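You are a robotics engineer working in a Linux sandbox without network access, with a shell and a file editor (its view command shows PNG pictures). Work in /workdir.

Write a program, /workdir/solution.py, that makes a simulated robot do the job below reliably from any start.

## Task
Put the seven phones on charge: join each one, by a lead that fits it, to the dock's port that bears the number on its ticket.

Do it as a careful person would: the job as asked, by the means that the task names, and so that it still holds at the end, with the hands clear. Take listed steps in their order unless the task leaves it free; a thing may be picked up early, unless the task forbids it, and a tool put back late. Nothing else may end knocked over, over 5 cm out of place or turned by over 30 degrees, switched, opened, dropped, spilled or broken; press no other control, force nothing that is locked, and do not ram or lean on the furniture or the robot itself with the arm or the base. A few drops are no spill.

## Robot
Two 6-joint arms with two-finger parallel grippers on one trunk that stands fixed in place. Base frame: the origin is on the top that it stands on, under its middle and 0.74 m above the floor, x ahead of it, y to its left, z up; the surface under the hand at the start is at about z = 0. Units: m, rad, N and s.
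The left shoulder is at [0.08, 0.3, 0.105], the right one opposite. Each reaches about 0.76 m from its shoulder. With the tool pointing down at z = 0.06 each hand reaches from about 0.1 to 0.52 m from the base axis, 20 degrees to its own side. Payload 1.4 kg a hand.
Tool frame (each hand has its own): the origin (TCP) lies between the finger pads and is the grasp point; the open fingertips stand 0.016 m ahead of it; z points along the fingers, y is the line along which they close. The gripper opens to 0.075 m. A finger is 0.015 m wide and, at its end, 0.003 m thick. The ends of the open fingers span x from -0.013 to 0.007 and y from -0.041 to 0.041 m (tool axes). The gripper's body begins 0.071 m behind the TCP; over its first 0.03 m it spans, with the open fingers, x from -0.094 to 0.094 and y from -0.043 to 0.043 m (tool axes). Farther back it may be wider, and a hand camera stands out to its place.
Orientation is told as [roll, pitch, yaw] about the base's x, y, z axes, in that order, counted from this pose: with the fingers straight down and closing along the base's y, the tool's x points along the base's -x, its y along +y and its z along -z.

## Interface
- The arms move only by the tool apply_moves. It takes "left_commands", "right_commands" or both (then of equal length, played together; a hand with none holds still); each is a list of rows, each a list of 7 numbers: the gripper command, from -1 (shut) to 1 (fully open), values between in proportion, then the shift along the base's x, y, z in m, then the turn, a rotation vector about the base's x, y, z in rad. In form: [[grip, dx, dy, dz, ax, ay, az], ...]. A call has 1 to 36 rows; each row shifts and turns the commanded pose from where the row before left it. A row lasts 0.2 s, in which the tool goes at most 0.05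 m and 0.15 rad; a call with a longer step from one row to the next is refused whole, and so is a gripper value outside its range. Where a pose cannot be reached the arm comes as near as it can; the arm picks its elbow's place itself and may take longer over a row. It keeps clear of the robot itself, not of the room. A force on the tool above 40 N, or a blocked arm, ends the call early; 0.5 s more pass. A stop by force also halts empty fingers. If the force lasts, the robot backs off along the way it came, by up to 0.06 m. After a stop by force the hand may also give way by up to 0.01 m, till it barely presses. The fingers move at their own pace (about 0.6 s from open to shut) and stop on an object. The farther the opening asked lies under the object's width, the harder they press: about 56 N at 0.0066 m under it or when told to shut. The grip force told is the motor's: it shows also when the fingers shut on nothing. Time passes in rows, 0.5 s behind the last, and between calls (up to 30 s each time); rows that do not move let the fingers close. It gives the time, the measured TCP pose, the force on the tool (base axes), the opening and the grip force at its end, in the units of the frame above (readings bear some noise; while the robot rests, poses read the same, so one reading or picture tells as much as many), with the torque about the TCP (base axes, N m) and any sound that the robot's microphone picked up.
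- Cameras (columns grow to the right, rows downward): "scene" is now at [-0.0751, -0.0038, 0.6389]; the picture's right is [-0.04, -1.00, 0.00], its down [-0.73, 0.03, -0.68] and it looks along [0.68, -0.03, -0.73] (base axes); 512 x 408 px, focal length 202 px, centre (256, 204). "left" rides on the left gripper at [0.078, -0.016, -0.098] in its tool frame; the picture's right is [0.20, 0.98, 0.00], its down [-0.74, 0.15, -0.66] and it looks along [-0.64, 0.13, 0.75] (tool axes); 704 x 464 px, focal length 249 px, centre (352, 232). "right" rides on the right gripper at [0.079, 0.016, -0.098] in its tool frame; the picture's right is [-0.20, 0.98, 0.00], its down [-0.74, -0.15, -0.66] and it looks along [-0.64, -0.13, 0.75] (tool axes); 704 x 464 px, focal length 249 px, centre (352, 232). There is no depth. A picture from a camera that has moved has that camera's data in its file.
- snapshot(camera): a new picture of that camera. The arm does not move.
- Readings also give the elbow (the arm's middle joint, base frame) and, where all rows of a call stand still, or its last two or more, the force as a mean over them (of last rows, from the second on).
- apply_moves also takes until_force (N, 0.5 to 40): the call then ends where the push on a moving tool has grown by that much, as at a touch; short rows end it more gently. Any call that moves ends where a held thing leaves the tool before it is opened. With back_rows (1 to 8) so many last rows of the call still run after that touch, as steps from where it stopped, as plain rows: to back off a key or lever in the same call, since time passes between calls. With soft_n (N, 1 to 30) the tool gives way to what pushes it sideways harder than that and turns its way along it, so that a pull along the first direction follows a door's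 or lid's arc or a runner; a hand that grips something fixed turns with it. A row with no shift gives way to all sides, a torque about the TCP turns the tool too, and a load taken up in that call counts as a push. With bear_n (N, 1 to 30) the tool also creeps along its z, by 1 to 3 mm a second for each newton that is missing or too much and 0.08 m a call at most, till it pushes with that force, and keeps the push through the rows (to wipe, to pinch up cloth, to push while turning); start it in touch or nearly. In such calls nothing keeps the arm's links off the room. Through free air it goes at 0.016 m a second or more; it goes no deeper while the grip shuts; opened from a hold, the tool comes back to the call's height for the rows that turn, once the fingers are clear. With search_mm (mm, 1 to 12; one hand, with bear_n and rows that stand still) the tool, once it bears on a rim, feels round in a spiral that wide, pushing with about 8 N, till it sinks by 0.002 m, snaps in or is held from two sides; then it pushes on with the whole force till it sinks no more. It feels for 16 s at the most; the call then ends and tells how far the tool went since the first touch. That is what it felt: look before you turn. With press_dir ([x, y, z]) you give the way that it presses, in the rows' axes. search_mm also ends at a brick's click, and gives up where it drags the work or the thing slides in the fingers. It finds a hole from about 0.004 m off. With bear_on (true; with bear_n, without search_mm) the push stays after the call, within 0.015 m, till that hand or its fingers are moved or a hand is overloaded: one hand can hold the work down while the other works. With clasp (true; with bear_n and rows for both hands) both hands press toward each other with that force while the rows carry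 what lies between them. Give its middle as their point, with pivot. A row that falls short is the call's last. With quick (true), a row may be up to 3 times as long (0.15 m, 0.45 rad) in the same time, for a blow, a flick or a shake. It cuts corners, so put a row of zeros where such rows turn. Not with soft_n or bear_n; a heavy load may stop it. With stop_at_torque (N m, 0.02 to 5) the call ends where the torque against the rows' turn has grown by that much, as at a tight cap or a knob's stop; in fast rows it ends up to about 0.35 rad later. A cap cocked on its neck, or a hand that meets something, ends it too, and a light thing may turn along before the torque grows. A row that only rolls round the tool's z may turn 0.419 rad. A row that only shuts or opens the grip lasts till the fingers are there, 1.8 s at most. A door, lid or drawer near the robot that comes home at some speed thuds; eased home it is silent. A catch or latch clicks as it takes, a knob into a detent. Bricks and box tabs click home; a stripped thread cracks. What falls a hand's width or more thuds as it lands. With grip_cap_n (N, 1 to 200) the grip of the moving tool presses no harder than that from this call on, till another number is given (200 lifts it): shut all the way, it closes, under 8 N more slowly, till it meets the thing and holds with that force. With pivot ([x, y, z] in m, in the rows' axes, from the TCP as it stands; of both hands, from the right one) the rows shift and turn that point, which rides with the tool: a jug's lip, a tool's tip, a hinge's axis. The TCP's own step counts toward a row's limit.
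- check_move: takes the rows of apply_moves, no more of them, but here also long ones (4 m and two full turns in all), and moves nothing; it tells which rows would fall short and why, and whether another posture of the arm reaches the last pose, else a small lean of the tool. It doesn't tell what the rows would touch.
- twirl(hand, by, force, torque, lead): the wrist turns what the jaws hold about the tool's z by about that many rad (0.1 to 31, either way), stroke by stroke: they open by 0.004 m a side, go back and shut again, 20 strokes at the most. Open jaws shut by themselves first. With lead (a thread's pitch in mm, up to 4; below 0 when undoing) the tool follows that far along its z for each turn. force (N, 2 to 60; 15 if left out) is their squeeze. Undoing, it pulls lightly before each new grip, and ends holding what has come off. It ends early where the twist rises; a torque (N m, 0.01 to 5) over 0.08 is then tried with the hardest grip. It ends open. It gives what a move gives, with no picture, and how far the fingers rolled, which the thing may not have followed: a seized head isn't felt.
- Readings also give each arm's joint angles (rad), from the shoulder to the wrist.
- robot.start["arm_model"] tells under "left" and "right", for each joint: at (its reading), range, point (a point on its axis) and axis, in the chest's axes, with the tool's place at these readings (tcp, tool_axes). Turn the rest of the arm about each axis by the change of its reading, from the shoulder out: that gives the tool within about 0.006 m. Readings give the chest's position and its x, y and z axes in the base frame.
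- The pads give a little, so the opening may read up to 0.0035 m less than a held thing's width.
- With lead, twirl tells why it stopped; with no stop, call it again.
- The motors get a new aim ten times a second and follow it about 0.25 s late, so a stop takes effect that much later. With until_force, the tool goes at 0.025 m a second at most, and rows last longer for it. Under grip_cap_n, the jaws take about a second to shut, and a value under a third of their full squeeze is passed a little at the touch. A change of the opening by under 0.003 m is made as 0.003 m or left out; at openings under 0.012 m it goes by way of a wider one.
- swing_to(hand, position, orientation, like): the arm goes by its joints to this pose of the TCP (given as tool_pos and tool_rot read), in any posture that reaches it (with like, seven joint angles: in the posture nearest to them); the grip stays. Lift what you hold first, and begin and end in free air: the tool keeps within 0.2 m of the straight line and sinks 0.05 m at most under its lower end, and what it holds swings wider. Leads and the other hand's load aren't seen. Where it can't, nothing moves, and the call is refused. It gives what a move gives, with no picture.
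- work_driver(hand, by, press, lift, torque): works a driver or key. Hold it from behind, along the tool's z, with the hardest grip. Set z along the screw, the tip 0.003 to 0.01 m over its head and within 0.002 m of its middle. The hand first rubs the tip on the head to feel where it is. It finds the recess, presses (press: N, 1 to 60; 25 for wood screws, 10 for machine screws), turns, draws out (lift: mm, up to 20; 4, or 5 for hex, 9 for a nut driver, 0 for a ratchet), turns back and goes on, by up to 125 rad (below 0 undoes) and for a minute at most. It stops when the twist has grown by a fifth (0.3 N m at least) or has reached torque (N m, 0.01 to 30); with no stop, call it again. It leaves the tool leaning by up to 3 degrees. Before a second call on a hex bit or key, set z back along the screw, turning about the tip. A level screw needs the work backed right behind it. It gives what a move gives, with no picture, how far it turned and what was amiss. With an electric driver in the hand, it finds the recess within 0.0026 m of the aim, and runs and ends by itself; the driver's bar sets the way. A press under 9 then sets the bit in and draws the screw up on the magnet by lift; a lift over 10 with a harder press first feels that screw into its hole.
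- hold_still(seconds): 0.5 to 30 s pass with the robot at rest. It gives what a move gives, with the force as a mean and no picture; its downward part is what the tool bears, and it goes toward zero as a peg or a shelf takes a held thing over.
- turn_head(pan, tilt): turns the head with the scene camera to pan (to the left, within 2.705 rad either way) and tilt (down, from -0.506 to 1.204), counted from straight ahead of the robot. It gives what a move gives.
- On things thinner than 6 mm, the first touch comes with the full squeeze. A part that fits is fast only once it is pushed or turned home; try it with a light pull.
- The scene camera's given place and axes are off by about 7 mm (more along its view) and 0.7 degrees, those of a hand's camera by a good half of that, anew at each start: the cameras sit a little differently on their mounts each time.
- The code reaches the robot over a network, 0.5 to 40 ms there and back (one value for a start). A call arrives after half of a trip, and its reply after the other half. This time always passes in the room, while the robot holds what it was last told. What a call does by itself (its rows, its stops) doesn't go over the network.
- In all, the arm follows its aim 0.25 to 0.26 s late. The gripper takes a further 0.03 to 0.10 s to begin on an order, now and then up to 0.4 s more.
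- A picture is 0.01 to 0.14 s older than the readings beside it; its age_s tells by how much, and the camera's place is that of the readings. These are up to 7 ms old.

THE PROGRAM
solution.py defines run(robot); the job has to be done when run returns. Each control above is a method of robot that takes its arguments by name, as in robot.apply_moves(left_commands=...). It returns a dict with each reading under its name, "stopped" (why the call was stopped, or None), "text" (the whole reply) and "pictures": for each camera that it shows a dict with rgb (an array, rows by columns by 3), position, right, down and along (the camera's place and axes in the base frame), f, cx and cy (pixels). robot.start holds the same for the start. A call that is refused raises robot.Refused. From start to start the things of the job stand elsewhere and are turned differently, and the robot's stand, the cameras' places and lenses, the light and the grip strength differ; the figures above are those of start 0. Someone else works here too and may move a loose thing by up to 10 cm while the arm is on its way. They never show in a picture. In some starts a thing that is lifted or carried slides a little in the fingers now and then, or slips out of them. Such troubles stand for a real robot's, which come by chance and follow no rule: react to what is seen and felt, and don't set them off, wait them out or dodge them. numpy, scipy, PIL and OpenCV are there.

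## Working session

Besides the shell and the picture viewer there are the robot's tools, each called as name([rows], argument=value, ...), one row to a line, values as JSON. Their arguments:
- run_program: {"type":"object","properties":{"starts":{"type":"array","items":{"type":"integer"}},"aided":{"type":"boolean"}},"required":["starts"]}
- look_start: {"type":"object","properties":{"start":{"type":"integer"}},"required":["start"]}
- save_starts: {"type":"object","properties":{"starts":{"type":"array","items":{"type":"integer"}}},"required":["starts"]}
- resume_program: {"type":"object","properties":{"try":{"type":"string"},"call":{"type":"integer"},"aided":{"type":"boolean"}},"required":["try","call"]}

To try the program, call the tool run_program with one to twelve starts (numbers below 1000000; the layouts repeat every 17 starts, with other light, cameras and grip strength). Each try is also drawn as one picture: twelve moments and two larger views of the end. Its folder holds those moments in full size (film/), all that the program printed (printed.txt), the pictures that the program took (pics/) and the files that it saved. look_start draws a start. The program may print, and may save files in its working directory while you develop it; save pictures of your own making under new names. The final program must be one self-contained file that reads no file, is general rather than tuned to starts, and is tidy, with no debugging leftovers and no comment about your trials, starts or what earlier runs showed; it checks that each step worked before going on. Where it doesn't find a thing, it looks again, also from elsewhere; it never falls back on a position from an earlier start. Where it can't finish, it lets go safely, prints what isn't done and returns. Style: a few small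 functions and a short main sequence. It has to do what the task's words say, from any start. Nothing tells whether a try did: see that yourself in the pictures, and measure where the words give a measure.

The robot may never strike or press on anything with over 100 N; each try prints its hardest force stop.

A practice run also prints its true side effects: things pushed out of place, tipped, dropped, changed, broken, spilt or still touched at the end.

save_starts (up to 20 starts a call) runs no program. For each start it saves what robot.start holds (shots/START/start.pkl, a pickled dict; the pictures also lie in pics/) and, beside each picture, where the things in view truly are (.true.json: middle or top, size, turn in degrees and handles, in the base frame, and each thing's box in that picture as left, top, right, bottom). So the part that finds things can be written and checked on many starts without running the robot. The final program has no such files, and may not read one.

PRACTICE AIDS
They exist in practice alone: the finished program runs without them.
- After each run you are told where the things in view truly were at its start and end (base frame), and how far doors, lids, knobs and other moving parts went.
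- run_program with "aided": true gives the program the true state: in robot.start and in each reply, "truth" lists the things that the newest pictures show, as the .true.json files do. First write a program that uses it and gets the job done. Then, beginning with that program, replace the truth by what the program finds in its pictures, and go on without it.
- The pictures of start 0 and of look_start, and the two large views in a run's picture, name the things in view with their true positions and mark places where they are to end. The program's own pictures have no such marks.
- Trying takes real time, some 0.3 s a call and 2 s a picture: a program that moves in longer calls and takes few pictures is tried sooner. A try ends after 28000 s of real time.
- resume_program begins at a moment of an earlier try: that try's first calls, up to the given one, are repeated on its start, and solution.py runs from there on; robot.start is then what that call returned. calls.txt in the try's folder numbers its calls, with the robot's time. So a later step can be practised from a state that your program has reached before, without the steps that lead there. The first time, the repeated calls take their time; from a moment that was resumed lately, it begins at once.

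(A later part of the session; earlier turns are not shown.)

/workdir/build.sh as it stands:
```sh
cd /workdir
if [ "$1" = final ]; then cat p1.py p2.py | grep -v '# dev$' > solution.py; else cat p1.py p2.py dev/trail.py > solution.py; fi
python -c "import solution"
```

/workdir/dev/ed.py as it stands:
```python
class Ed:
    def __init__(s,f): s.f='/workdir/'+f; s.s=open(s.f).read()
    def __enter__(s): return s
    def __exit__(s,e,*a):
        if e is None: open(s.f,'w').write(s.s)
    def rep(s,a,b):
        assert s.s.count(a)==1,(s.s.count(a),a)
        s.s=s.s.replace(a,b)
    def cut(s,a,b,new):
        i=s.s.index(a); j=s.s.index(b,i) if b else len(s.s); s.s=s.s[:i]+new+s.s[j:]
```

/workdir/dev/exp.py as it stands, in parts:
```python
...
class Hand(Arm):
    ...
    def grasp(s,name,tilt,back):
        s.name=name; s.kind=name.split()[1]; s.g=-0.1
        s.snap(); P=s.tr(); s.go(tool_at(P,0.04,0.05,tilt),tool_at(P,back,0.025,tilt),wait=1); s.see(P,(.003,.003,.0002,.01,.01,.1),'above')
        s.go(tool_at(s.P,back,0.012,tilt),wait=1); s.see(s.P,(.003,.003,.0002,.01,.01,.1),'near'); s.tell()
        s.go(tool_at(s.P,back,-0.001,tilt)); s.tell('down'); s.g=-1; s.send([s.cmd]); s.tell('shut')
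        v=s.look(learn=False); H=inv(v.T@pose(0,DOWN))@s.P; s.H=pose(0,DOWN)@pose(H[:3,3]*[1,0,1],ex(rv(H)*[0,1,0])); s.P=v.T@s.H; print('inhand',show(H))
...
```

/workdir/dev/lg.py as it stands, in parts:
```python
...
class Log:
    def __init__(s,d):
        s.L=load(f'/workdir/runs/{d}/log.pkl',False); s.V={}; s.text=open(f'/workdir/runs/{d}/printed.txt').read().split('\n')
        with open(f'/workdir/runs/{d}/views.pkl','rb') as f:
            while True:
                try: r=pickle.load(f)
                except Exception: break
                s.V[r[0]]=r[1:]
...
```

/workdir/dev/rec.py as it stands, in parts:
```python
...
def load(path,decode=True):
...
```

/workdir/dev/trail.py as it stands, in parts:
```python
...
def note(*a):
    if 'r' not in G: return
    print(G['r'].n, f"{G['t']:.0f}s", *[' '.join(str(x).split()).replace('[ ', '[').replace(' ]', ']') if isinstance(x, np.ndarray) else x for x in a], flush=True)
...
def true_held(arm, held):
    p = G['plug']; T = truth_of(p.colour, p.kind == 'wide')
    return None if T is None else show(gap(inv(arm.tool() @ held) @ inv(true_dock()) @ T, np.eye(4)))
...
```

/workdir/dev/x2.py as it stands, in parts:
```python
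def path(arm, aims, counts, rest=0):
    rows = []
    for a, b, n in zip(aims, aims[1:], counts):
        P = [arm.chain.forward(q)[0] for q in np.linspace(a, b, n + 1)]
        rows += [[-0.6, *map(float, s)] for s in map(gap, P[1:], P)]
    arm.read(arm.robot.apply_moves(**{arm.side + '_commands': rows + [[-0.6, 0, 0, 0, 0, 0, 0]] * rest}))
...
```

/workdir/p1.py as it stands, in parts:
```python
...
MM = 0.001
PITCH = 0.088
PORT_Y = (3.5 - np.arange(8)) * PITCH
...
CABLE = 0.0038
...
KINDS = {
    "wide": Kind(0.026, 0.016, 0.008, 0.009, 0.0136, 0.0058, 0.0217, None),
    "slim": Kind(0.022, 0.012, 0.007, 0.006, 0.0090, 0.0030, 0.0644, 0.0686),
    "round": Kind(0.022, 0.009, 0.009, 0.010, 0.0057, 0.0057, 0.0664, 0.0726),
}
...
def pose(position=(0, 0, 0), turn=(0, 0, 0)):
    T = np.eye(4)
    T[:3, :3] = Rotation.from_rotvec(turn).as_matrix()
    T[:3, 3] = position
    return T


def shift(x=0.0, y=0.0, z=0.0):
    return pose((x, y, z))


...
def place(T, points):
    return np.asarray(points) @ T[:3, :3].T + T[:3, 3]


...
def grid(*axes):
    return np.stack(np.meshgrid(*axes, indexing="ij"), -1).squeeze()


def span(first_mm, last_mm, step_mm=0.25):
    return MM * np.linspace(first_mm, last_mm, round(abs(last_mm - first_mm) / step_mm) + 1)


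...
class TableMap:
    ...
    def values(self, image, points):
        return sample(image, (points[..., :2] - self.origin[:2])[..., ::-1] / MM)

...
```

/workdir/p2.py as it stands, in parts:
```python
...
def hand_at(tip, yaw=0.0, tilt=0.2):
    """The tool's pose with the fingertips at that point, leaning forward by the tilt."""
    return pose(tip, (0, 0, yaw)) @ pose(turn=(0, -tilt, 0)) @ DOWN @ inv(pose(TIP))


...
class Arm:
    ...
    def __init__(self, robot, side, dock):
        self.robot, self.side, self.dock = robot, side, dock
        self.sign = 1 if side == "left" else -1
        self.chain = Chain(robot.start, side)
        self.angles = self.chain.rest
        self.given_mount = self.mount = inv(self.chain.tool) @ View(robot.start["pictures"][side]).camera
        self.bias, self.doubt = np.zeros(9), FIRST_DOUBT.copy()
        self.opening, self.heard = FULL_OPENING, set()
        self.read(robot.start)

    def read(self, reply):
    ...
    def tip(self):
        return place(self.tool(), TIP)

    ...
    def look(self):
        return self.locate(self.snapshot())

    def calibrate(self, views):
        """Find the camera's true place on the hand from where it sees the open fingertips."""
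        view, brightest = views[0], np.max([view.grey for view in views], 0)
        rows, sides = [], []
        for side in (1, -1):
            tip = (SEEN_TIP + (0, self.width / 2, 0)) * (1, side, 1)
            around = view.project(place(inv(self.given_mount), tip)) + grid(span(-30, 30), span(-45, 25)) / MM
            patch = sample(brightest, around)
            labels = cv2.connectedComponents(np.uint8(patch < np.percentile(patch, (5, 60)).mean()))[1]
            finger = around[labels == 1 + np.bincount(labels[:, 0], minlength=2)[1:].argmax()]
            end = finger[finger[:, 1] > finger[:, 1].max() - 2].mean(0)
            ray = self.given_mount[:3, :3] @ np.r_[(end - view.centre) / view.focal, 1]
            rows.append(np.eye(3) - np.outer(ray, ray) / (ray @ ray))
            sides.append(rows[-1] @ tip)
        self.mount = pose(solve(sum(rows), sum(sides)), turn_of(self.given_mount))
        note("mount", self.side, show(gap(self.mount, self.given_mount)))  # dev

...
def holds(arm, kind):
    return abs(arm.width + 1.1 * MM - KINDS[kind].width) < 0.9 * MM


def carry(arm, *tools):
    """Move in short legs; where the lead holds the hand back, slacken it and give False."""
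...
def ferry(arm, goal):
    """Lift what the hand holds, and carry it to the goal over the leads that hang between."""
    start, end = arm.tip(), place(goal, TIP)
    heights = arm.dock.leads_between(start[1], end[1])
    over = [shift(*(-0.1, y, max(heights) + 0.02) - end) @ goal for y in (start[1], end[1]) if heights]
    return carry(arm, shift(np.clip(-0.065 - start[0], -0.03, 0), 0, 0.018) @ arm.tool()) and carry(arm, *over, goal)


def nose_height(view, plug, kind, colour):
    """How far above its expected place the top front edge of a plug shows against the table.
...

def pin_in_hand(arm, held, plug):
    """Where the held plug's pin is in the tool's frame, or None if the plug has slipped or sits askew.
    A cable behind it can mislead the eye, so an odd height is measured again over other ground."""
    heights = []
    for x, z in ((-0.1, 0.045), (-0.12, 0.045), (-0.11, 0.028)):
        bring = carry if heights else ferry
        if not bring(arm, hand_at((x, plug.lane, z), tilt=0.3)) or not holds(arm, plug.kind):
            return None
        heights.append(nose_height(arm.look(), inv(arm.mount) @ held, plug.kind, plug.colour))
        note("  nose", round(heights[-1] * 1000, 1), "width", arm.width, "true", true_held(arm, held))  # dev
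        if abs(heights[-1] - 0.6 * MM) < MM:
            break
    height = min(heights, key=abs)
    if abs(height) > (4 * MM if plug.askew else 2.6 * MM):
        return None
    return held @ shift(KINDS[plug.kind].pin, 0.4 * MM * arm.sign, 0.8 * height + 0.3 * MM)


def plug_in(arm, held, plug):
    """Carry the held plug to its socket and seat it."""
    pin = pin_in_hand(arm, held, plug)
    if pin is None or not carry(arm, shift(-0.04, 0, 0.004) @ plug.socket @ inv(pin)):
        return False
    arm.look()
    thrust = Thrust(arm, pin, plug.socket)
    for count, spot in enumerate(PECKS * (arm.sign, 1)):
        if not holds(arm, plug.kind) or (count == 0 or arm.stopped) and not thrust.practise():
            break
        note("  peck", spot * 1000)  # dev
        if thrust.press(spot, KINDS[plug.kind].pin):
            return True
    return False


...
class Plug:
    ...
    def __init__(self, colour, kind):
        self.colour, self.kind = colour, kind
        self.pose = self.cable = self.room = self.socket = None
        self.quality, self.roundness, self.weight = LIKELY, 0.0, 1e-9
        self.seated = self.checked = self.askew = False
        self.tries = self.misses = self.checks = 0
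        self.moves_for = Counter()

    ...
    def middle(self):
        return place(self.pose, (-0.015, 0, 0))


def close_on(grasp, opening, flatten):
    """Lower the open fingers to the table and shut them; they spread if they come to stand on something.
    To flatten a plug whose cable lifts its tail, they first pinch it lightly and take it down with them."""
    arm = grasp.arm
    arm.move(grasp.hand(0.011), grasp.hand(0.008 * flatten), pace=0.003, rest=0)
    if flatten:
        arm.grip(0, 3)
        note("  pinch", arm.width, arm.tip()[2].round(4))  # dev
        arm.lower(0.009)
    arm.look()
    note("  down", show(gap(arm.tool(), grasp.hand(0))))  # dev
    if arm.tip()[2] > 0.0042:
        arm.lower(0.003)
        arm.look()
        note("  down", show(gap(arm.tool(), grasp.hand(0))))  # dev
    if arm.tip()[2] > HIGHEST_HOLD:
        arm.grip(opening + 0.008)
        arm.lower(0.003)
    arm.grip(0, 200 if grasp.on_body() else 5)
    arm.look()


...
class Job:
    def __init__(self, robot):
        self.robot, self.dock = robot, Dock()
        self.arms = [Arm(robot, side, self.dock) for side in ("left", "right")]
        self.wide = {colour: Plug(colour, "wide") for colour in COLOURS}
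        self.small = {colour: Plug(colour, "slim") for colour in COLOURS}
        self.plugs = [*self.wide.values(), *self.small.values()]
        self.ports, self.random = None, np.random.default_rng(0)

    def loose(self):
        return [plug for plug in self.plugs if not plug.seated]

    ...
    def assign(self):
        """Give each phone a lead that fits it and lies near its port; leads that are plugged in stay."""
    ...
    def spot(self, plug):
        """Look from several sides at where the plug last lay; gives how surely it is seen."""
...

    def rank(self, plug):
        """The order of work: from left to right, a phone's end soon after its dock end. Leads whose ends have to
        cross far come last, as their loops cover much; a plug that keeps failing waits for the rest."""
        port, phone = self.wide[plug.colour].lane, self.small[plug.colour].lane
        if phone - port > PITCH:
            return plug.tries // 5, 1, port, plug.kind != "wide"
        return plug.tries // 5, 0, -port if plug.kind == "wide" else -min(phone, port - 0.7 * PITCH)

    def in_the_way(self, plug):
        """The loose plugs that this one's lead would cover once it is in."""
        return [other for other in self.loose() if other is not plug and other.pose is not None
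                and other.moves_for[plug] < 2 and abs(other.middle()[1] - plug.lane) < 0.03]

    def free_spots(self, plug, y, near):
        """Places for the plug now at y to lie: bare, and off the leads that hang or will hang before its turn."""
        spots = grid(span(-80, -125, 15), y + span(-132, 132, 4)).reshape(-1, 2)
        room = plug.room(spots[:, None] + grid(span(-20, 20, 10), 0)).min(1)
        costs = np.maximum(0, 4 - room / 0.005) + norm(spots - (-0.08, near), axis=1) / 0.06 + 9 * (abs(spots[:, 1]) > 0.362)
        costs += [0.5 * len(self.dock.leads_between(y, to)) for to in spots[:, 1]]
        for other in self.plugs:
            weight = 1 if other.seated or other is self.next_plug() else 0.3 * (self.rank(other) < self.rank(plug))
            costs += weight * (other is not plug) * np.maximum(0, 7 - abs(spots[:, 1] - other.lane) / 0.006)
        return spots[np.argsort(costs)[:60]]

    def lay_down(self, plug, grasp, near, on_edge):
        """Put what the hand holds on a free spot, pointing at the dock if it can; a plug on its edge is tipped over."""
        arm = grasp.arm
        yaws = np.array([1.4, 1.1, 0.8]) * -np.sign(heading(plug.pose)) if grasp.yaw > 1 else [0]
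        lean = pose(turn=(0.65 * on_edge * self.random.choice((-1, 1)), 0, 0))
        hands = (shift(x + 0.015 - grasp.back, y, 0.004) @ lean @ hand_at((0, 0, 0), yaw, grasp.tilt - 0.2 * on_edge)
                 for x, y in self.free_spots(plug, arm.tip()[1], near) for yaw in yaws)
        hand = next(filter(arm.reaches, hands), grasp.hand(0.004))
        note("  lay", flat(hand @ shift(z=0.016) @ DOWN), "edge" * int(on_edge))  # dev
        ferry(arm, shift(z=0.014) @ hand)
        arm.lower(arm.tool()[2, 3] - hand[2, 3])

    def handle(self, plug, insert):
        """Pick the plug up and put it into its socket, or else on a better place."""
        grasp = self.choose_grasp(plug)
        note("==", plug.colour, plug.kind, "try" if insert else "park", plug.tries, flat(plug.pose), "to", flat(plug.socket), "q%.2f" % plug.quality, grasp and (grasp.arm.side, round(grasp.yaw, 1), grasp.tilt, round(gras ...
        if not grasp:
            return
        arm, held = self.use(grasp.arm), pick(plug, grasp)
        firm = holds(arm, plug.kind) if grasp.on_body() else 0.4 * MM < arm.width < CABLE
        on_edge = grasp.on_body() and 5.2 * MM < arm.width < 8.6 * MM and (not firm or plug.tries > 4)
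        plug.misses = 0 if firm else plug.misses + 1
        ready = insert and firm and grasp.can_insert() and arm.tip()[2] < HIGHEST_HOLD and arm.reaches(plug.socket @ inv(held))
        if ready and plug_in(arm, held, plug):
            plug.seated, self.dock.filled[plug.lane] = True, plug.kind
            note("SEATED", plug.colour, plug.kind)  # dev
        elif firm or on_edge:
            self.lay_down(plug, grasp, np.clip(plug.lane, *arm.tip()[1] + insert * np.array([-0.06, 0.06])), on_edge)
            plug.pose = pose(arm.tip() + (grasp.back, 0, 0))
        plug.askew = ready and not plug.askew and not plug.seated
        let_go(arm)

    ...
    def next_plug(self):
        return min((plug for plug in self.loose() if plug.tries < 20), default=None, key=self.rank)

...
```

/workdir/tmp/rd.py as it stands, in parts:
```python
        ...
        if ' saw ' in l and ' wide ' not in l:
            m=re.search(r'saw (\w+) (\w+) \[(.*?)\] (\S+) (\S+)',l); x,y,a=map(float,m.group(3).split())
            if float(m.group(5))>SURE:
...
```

View /workdir/tmp/a.png

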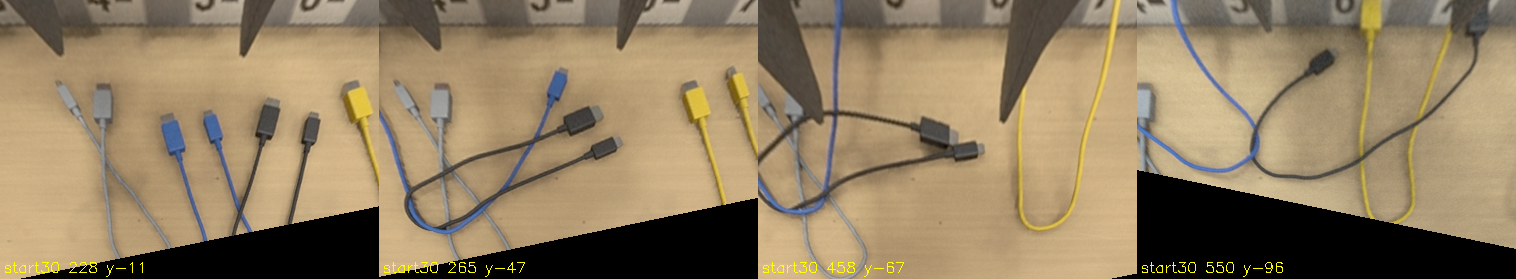

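View /workdir/tmp/b.png

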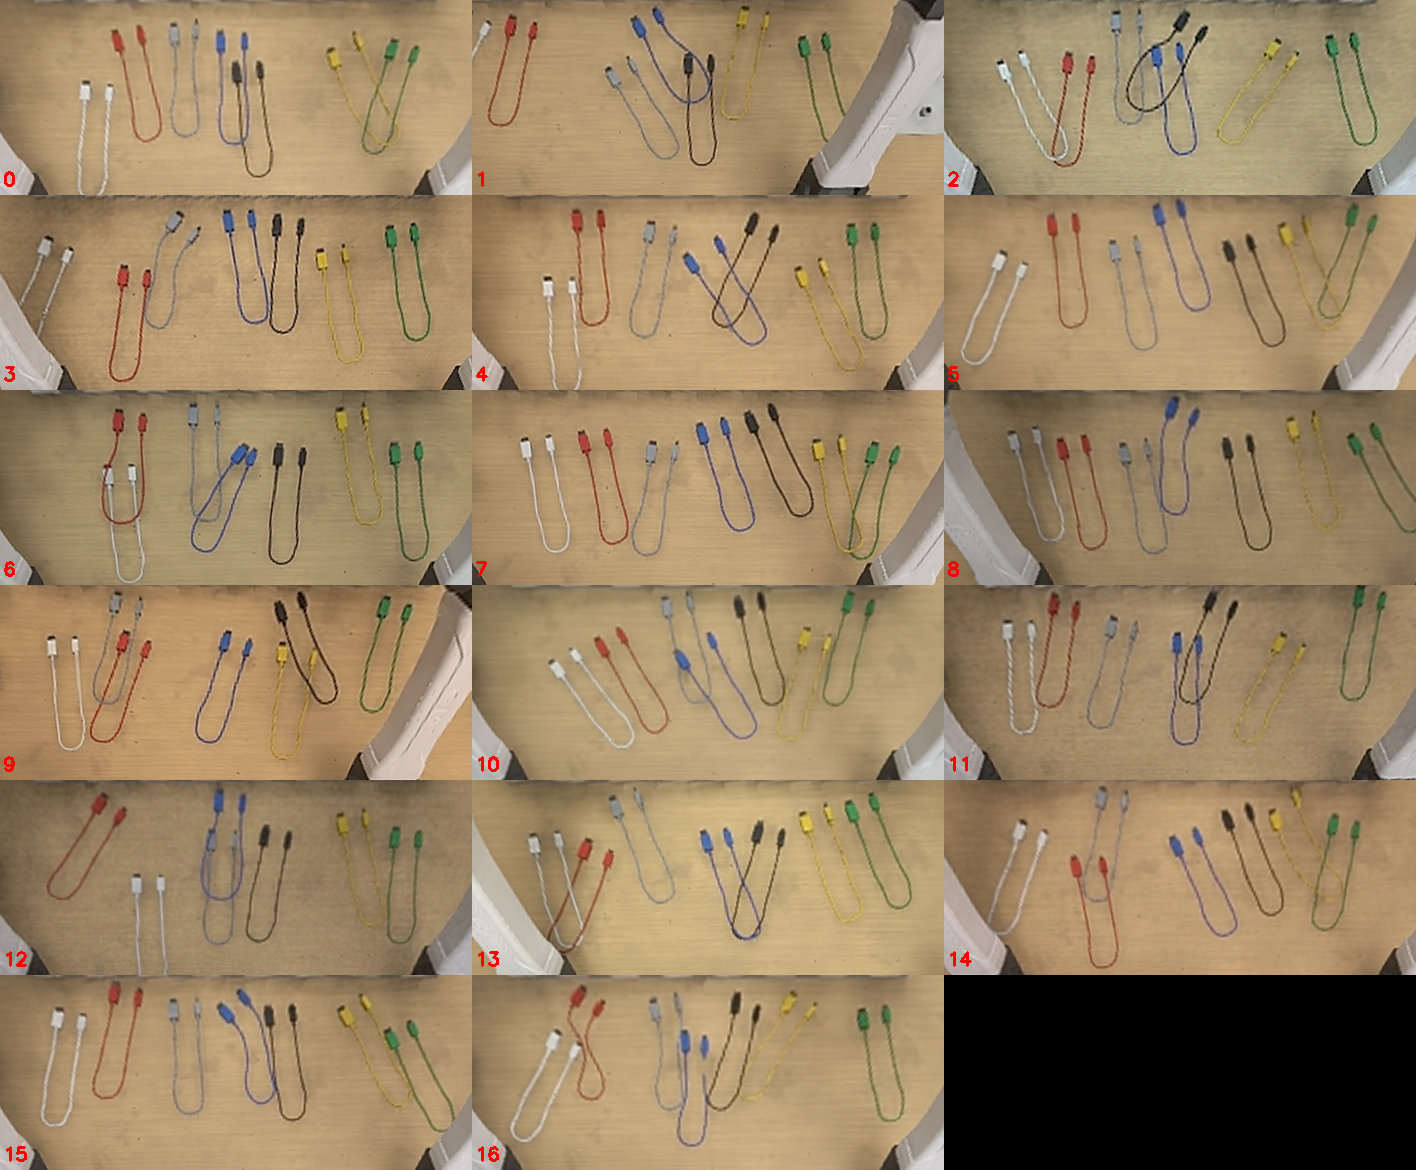

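```bash
cd /workdir; cat > tmp/e.py <<'E'
from ed import Ed
with Ed('p2.py') as e:
    e.rep('np.bincount(labels[:, 0], minlength=2)[1:].argmax()','np.bincount(labels.ravel(), minlength=2)[1:].argmax()')
    e.cut('def pin_in_hand','\n\ndef plug_in','''def pin_in_hand(arm, held, plug):
    """Bring the held plug before its socket; gives its pin's pose in the tool's frame, or None if it does not get there.
    A cable behind it can mislead the eye, so an odd height is measured again over other ground."""
    stops, heights = [hand_at((x, plug.lane, z), tilt=0.3) for x, z in ((-0.1, 0.045), (-0.12, 0.045), (-0.11, 0.028))], []
    if not (ferry(arm, stops[0]) or ferry(arm, stops[0])):
        return None
    for stop in stops:
        if heights and not carry(arm, stop) or not holds(arm, plug.kind):
            return None
        heights.append(nose_height(arm.look(), inv(arm.mount) @ held, plug.kind, plug.colour))
        note("  nose", round(heights[-1] * 1000, 1), "width", arm.width, "true", true_held(arm, held))  # dev
        if abs(heights[-1] - 0.6 * MM) < MM:
            break
    height = min(heights, key=abs)
    return held @ shift(KINDS[plug.kind].pin, 0.4 * MM * arm.sign, 0.3 * MM + 0.8 * height * (abs(height) < 3.4 * MM))
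''')
    e.rep('self.pose = self.cable = self.room = self.socket = None','self.pose = self.cable = self.room = self.socket = self.mate = None')
    e.rep('''        return place(self.pose, (-0.015, 0, 0))
''','''        return place(self.socket if self.seated or self.pose is None else self.pose, (-0.015, 0, 0))

    def gap_to_cable(self, x, y):
        """How far a spot lies beside the line along which this plug's cable runs once the plug is in."""
        return abs(y - np.interp(x, (-0.2, -0.04), ((self.lane + self.mate.middle()[1]) / 2, self.lane)))
''')
    e.rep('''        self.ports, self.random''','''        for wide, small in zip(self.wide.values(), self.small.values()):
            wide.mate, small.mate = small, wide
        self.ports, self.random''')
    e.cut('    def rank(self, plug):','    def lay_down','''    def rank(self, plug):
        """The order of work: from left to right, a phone's end soon after its dock end. Where a lead's ends have to
        cross far, its loop covers much and rolls the loose end over, which only a round plug bears; so the move that
        crosses them comes late. A plug that keeps failing waits for the rest."""
        port, phone = self.wide[plug.colour].lane, self.small[plug.colour].lane
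        if phone - port > PITCH:
            return plug.tries // 5, *((0, -phone) if plug.kind == "slim" else (1, port, plug.kind == "round"))
        return plug.tries // 5, 0, -port if plug.kind == "wide" else -min(phone, port - 0.7 * PITCH)

    def in_the_way(self, plug):
        """The loose plugs that this one's lead would cover once it is in."""
        return [other for other in self.loose() if other is not plug and other.pose is not None
                and other.moves_for[plug] < 2 and plug.gap_to_cable(*other.middle()[:2]) < 0.028]

    def free_spots(self, plug, near):
        """Places for the plug to lie: bare, off the leads that hang or will hang before its turn, with none of these
        between it and its mate, and on the side of its mate where its lead is not crossed."""
        spots = grid(span(-80, -125, 15), span(-360, 360, 4)).reshape(-1, 2)
        room, mate_y = plug.room(spots[:, None] + grid(span(-20, 20, 10), 0)).min(1), plug.mate.middle()[1]
        crossed = (spots[:, 1] - mate_y) * {"wide": -1, "slim": 1, "round": 0}[plug.kind]
        costs = np.maximum(0, 4 - room / 0.005) + norm(spots - (-0.08, near), axis=1) / 0.06 + np.maximum(0, crossed / 0.015)
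        for other in self.plugs:
            if other is not plug and (other.seated or self.rank(other) < self.rank(plug)):
                weight = 1 if other.seated or other is self.next_plug() else 0.3
                costs += weight * np.maximum(0, 7 - other.gap_to_cable(*spots.T) / 0.006)
                costs += 3 * (other is not plug.mate) * ((spots[:, 1] - other.lane) * (mate_y - other.lane) < 0)
        return spots[np.argsort(costs)[:80]]

''')
    e.rep('self.free_spots(plug, arm.tip()[1], near)','self.free_spots(plug, near)')
    e.rep('''        elif firm or on_edge:
            self.lay_down(plug, grasp, np.clip(plug.lane, *arm.tip()[1] + insert * np.array([-0.06, 0.06])), on_edge)''','''        elif firm or on_edge or plug.misses > 2 and arm.width > CABLE:
            self.lay_down(plug, grasp, np.clip(plug.lane, *grasp.spot[1, 3] + insert * np.array([-0.04, 0.04])), on_edge)''')
E
PYTHONPATH=dev python tmp/e.py; bash build.sh; cat > tmp/dry.py <<'E'
"""plan-only dry run: surveyed poses from logs, ideal moves"""
import sys,re,glob; sys.path.insert(0,'dev')
from lg import *
class R: pass
for d in sys.argv[1:]:
    L=[]
    with open(f'runs/{d}/log.pkl','rb') as f:
        for _ in range(24): L.append(pickle.load(f))
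    st=L[0][2]
    for p in st['pictures'].values(): p['rgb']=cv2.imdecode(p['png'],1)[...,::-1]
    R.start=st; job=Job(R); job.dock.kinds=['slim','slim','round','slim','slim','round','slim']; job.ports=PORT_Y[[1,0,4,2,6,5,7]]
    for m in re.finditer(r'saw (\w+) (\w+) \[(.*?)\] (\S+) (\S+)',open(f'runs/{d}/printed.txt').read().split(' == ')[0]):
        p=(job.wide if m.group(2)=='wide' else job.small)[m.group(1)]; x,y,a=map(float,m.group(3).split())
        if float(m.group(5))>p.quality: p.quality=float(m.group(5)); p.pose=pose((x*MM,y*MM,0),(0,0,np.radians(a)))
    for c in ('grey','yellow'): job.small[c].roundness=50; job.small[c].weight=1
    job.assign(); out=[]
    nm=lambda p:p.colour[:4]+p.kind[0].upper()
    while p:=job.next_plug():
        if b:=job.in_the_way(p):
            b=b[0]; pts=np.vstack([place(o.pose,grid(span(5,-120,5),0,0))[:,:2] for o in job.loose() if o is not b and o.pose is not None])
            b.room=lambda q:(cdist(q.reshape(-1,2),pts).min(1)-.004).reshape(q.shape[:-1])
            s=job.free_spots(b,b.middle()[1])[0]; out.append('%s(%d>%d,%d)'%(nm(b),b.middle()[1]*1e3,s[1]*1e3,s[0]*1e3)); b.pose=shift(s[0]+.025,s[1]); b.moves_for[p]+=1
        else: p.seated=True; out.append(nm(p)[:2]+nm(p)[-1])
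    print(d,*out)
E
python tmp/dry.py 024_start{17,20,21,22,24,25,26,27,28,30,31,32} 022_start{1,2,6,12,16}
```

```text
024_start17 whW whitS(216>256,-80) reW redS(159>148,-80) whS reS greyW(105>132,-125) blW blS blS yeW yeR greeS(-296>-348,-95) grW grS blW grW grR
024_start20 whitS(282>260,-80) whW reW whS reS greyW(103>52,-110) blW greyW(52>132,-95) blS blacW(-72>-44,-80) blS yeW yeR greeS(-305>-352,-80) grW grS blW grW grR
024_start21 whW whitS(227>256,-80) reW redS(178>176,-125) whS reS greyW(98>132,-125) blW blS blacW(-72>-44,-80) blS yeW yeR greeS(-283>-348,-80) grW grS blW grW grR
024_start22 whW reW redS(172>156,-95) whS reS greyW(107>132,-125) blW blS blacW(-87>-44,-80) blS yeW yeR greeS(-329>-356,-80) grW grS blW grW grR
024_start24 whW reW whS reS greyW(95>132,-125) blW greyR(56>60,-80) blS blacW(-73>-44,-80) blS yeW yeR greeS(-309>-352,-80) grW grS blW grW grR
024_start25 whW reW whS reS greyW(96>132,-125) blW blS blacW(-78>-44,-80) blS yeW yeR greeS(-331>-356,-80) grW grS blW grW grR
024_start26 whW greyW(203>160,-95) reW greyR(164>132,-125) whS reS blW blS blacW(-81>-44,-80) yellW(-81>-108,-125) blS yellR(-133>-176,-80) yeW yeR greeS(-292>-348,-80) grW grS blW grW grR
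024_start27 whW whitS(225>252,-95) reW whS reS blW blS blS yeW yeR greeS(-279>-260,-80) grW grS blW grW grR
024_start28 whW reW redS(182>176,-125) whS reS greyW(122>132,-125) greyR(82>68,-80) blW blS blS yeW yeR grW grS blW grW grR
024_start30 whW reW greyW(151>132,-125) whS reS greyR(114>156,-95) blW blS blacW(-80>-44,-80) blS yeW yeR grW grS blW grW grR
024_start31 whW reW whS reS greyW(130>132,-125) blW blS blacW(-87>-44,-80) blS yeW yeR greeS(-303>-352,-80) grW grS blW grW grR
024_start32 whW reW redS(166>156,-95) whS reS greyW(105>132,-125) blW blS blS yeW yeR greeS(-297>-352,-80) grW grS blW grW grR
022_start1 whitS(303>348,-125) whW redS(217>176,-125) reW whS reS greyW(73>72,-80) blW greyR(38>48,-80) blS blacW(-56>-40,-80) blS yeW yeR greeS(-297>-352,-80) grW grS blW grW grR
022_start2 whW reW whS reS greyW(106>132,-125) blW blacW(-2>-40,-125) blS blS yeW yeR greeS(-303>-352,-80) grW grS blW grW grR
022_start6 whW whitS(175>252,-80) reW redS(158>148,-80) whS reS blW blS blacW(-66>-40,-80) blS yeW yeR greeS(-300>-352,-80) grW grS blW grW grR
022_start12 reW redS(199>252,-80) whW reS whS blW greyW(43>60,-80) greyR(1>132,-125) blS blS yeW yeR greeS(-307>-352,-80) grW grS blW grW grR
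022_start16 whW whitS(228>328,-125) reW redS(187>176,-125) whS reS blW blS blS yeW yeR greeS(-304>-352,-80) grW grS blW grW grR
```

```bash
cd /workdir; cat > tmp/e.py <<'E'
from ed import Ed
with Ed('p2.py') as e:
    e.cut('    def gap_to_cable','\n\ndef close_on','''    def would_cover(self, x, y):
        """Whether the spot lies before this plug's socket, and near its cable, which bends toward the other end."""
        cable_y = np.interp(x, (-0.2, -0.04), ((self.lane + self.mate.middle()[1]) / 2, self.lane))
        return max(abs(y - self.lane), abs(y - cable_y)) < 0.03
''')
    e.rep('plug.gap_to_cable(*other.middle()[:2]) < 0.028','plug.would_cover(*other.middle()[:2])')
    e.cut('    def free_spots','    def lay_down','''    def free_spots(self, plug, near):
        """Places for the plug to lie: bare, off the leads that hang or will hang before its turn,
        not beyond them, and not where its own lead is crossed far."""
        spots = grid(span(-80, -125, 15), span(-360, 360, 4)).reshape(-1, 2)
        ys, room = spots[:, 1], plug.room(spots[:, None] + grid(span(-20, 20, 10), 0)).min(1)
        crossed = (ys - plug.mate.middle()[1]) * {"wide": -1, "slim": 1, "round": 0}[plug.kind]
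        costs = np.maximum(0, 4 - room / 0.005) + norm(spots - (-0.08, near), axis=1) / 0.06
        costs += np.interp(crossed, (0, 0.05, 0.15), (0, 0.8, 8))
        hanging = [other for other in self.plugs if other.seated or other is self.next_plug()]
        anchor = plug.mate if plug.mate in hanging else self.small[plug.colour]
        for other in set(self.plugs) - {plug}:
            if other in hanging or self.rank(other) < self.rank(plug):
                costs += (1 if other in hanging else 0.3) * np.maximum(0, 7 - abs(ys - other.lane) / 0.006)
                costs += 2 * ((ys - other.lane) * (anchor.lane - other.lane) < 0)
        return spots[np.argsort(costs)[:80]]

''')
E
PYTHONPATH=dev python tmp/e.py; bash build.sh; python tmp/dry.py 024_start{17,20,21,22,24,25,26,27,28,30,31,32} 022_start{1,2,6,12,16} | sed 's/ ..[WSR]\b//g'
```

```text
024_start17 whitS(216>264,-80) redS(159>132,-80) greyW(105>52,-125) greeS(-296>-352,-80)
024_start20 whitS(282>264,-80) greyW(103>64,-125) blacW(-72>-44,-80) greeS(-305>-352,-80)
024_start21 whitS(227>264,-80) redS(178>132,-80) blacW(-72>-44,-80) greeS(-283>-352,-80)
024_start22 redS(172>264,-80) greyW(107>92,-125) blacW(-87>-44,-80) greeS(-329>-352,-80)
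024_start24 redS(166>132,-80) blacW(-73>-44,-80) greeS(-309>-352,-80)
024_start25 blacW(-78>-44,-80) greeS(-331>-352,-80)
024_start26 greyW(203>116,-80) greyR(164>88,-80) greyW(116>64,-80) blacW(-81>-44,-80) yellW(-81>-164,-80) yellR(-133>-188,-80) greeS(-292>-268,-110)
024_start27 whitS(225>264,-80) greeS(-279>-264,-80)
024_start28 redS(182>56,-110) greyW(122>56,-110)
024_start30 greyW(151>116,-125) greyW(116>64,-80) greyR(114>88,-80) blacW(-80>-44,-80)
024_start31 greyW(130>72,-95) blacW(-87>-44,-80) greeS(-303>-352,-80)
024_start32 redS(166>132,-80) greyW(105>92,-80) greeS(-297>-352,-80)
022_start1 whitS(303>348,-125) redS(217>176,-80) redS(176>264,-80) greeS(-297>-352,-80)
022_start2 greyW(106>88,-95) blacW(-2>-44,-125) greeS(-303>-352,-80)
022_start6 redS(158>132,-80) blacW(-66>-44,-80) greeS(-300>-352,-80)
022_start12 redS(199>264,-80) greyR(1>68,-80) greeS(-307>-352,-80)
022_start16 whitS(228>352,-80) redS(187>264,-80) greeS(-304>-352,-80)
```

```bash
cd /workdir; sed -i 's/^BUDGET = .*/BUDGET = 1750/' dev/trail.py; bash build.sh; rm -rf runs/00* runs/01[0-9]_*
```

```text
(no output)
```

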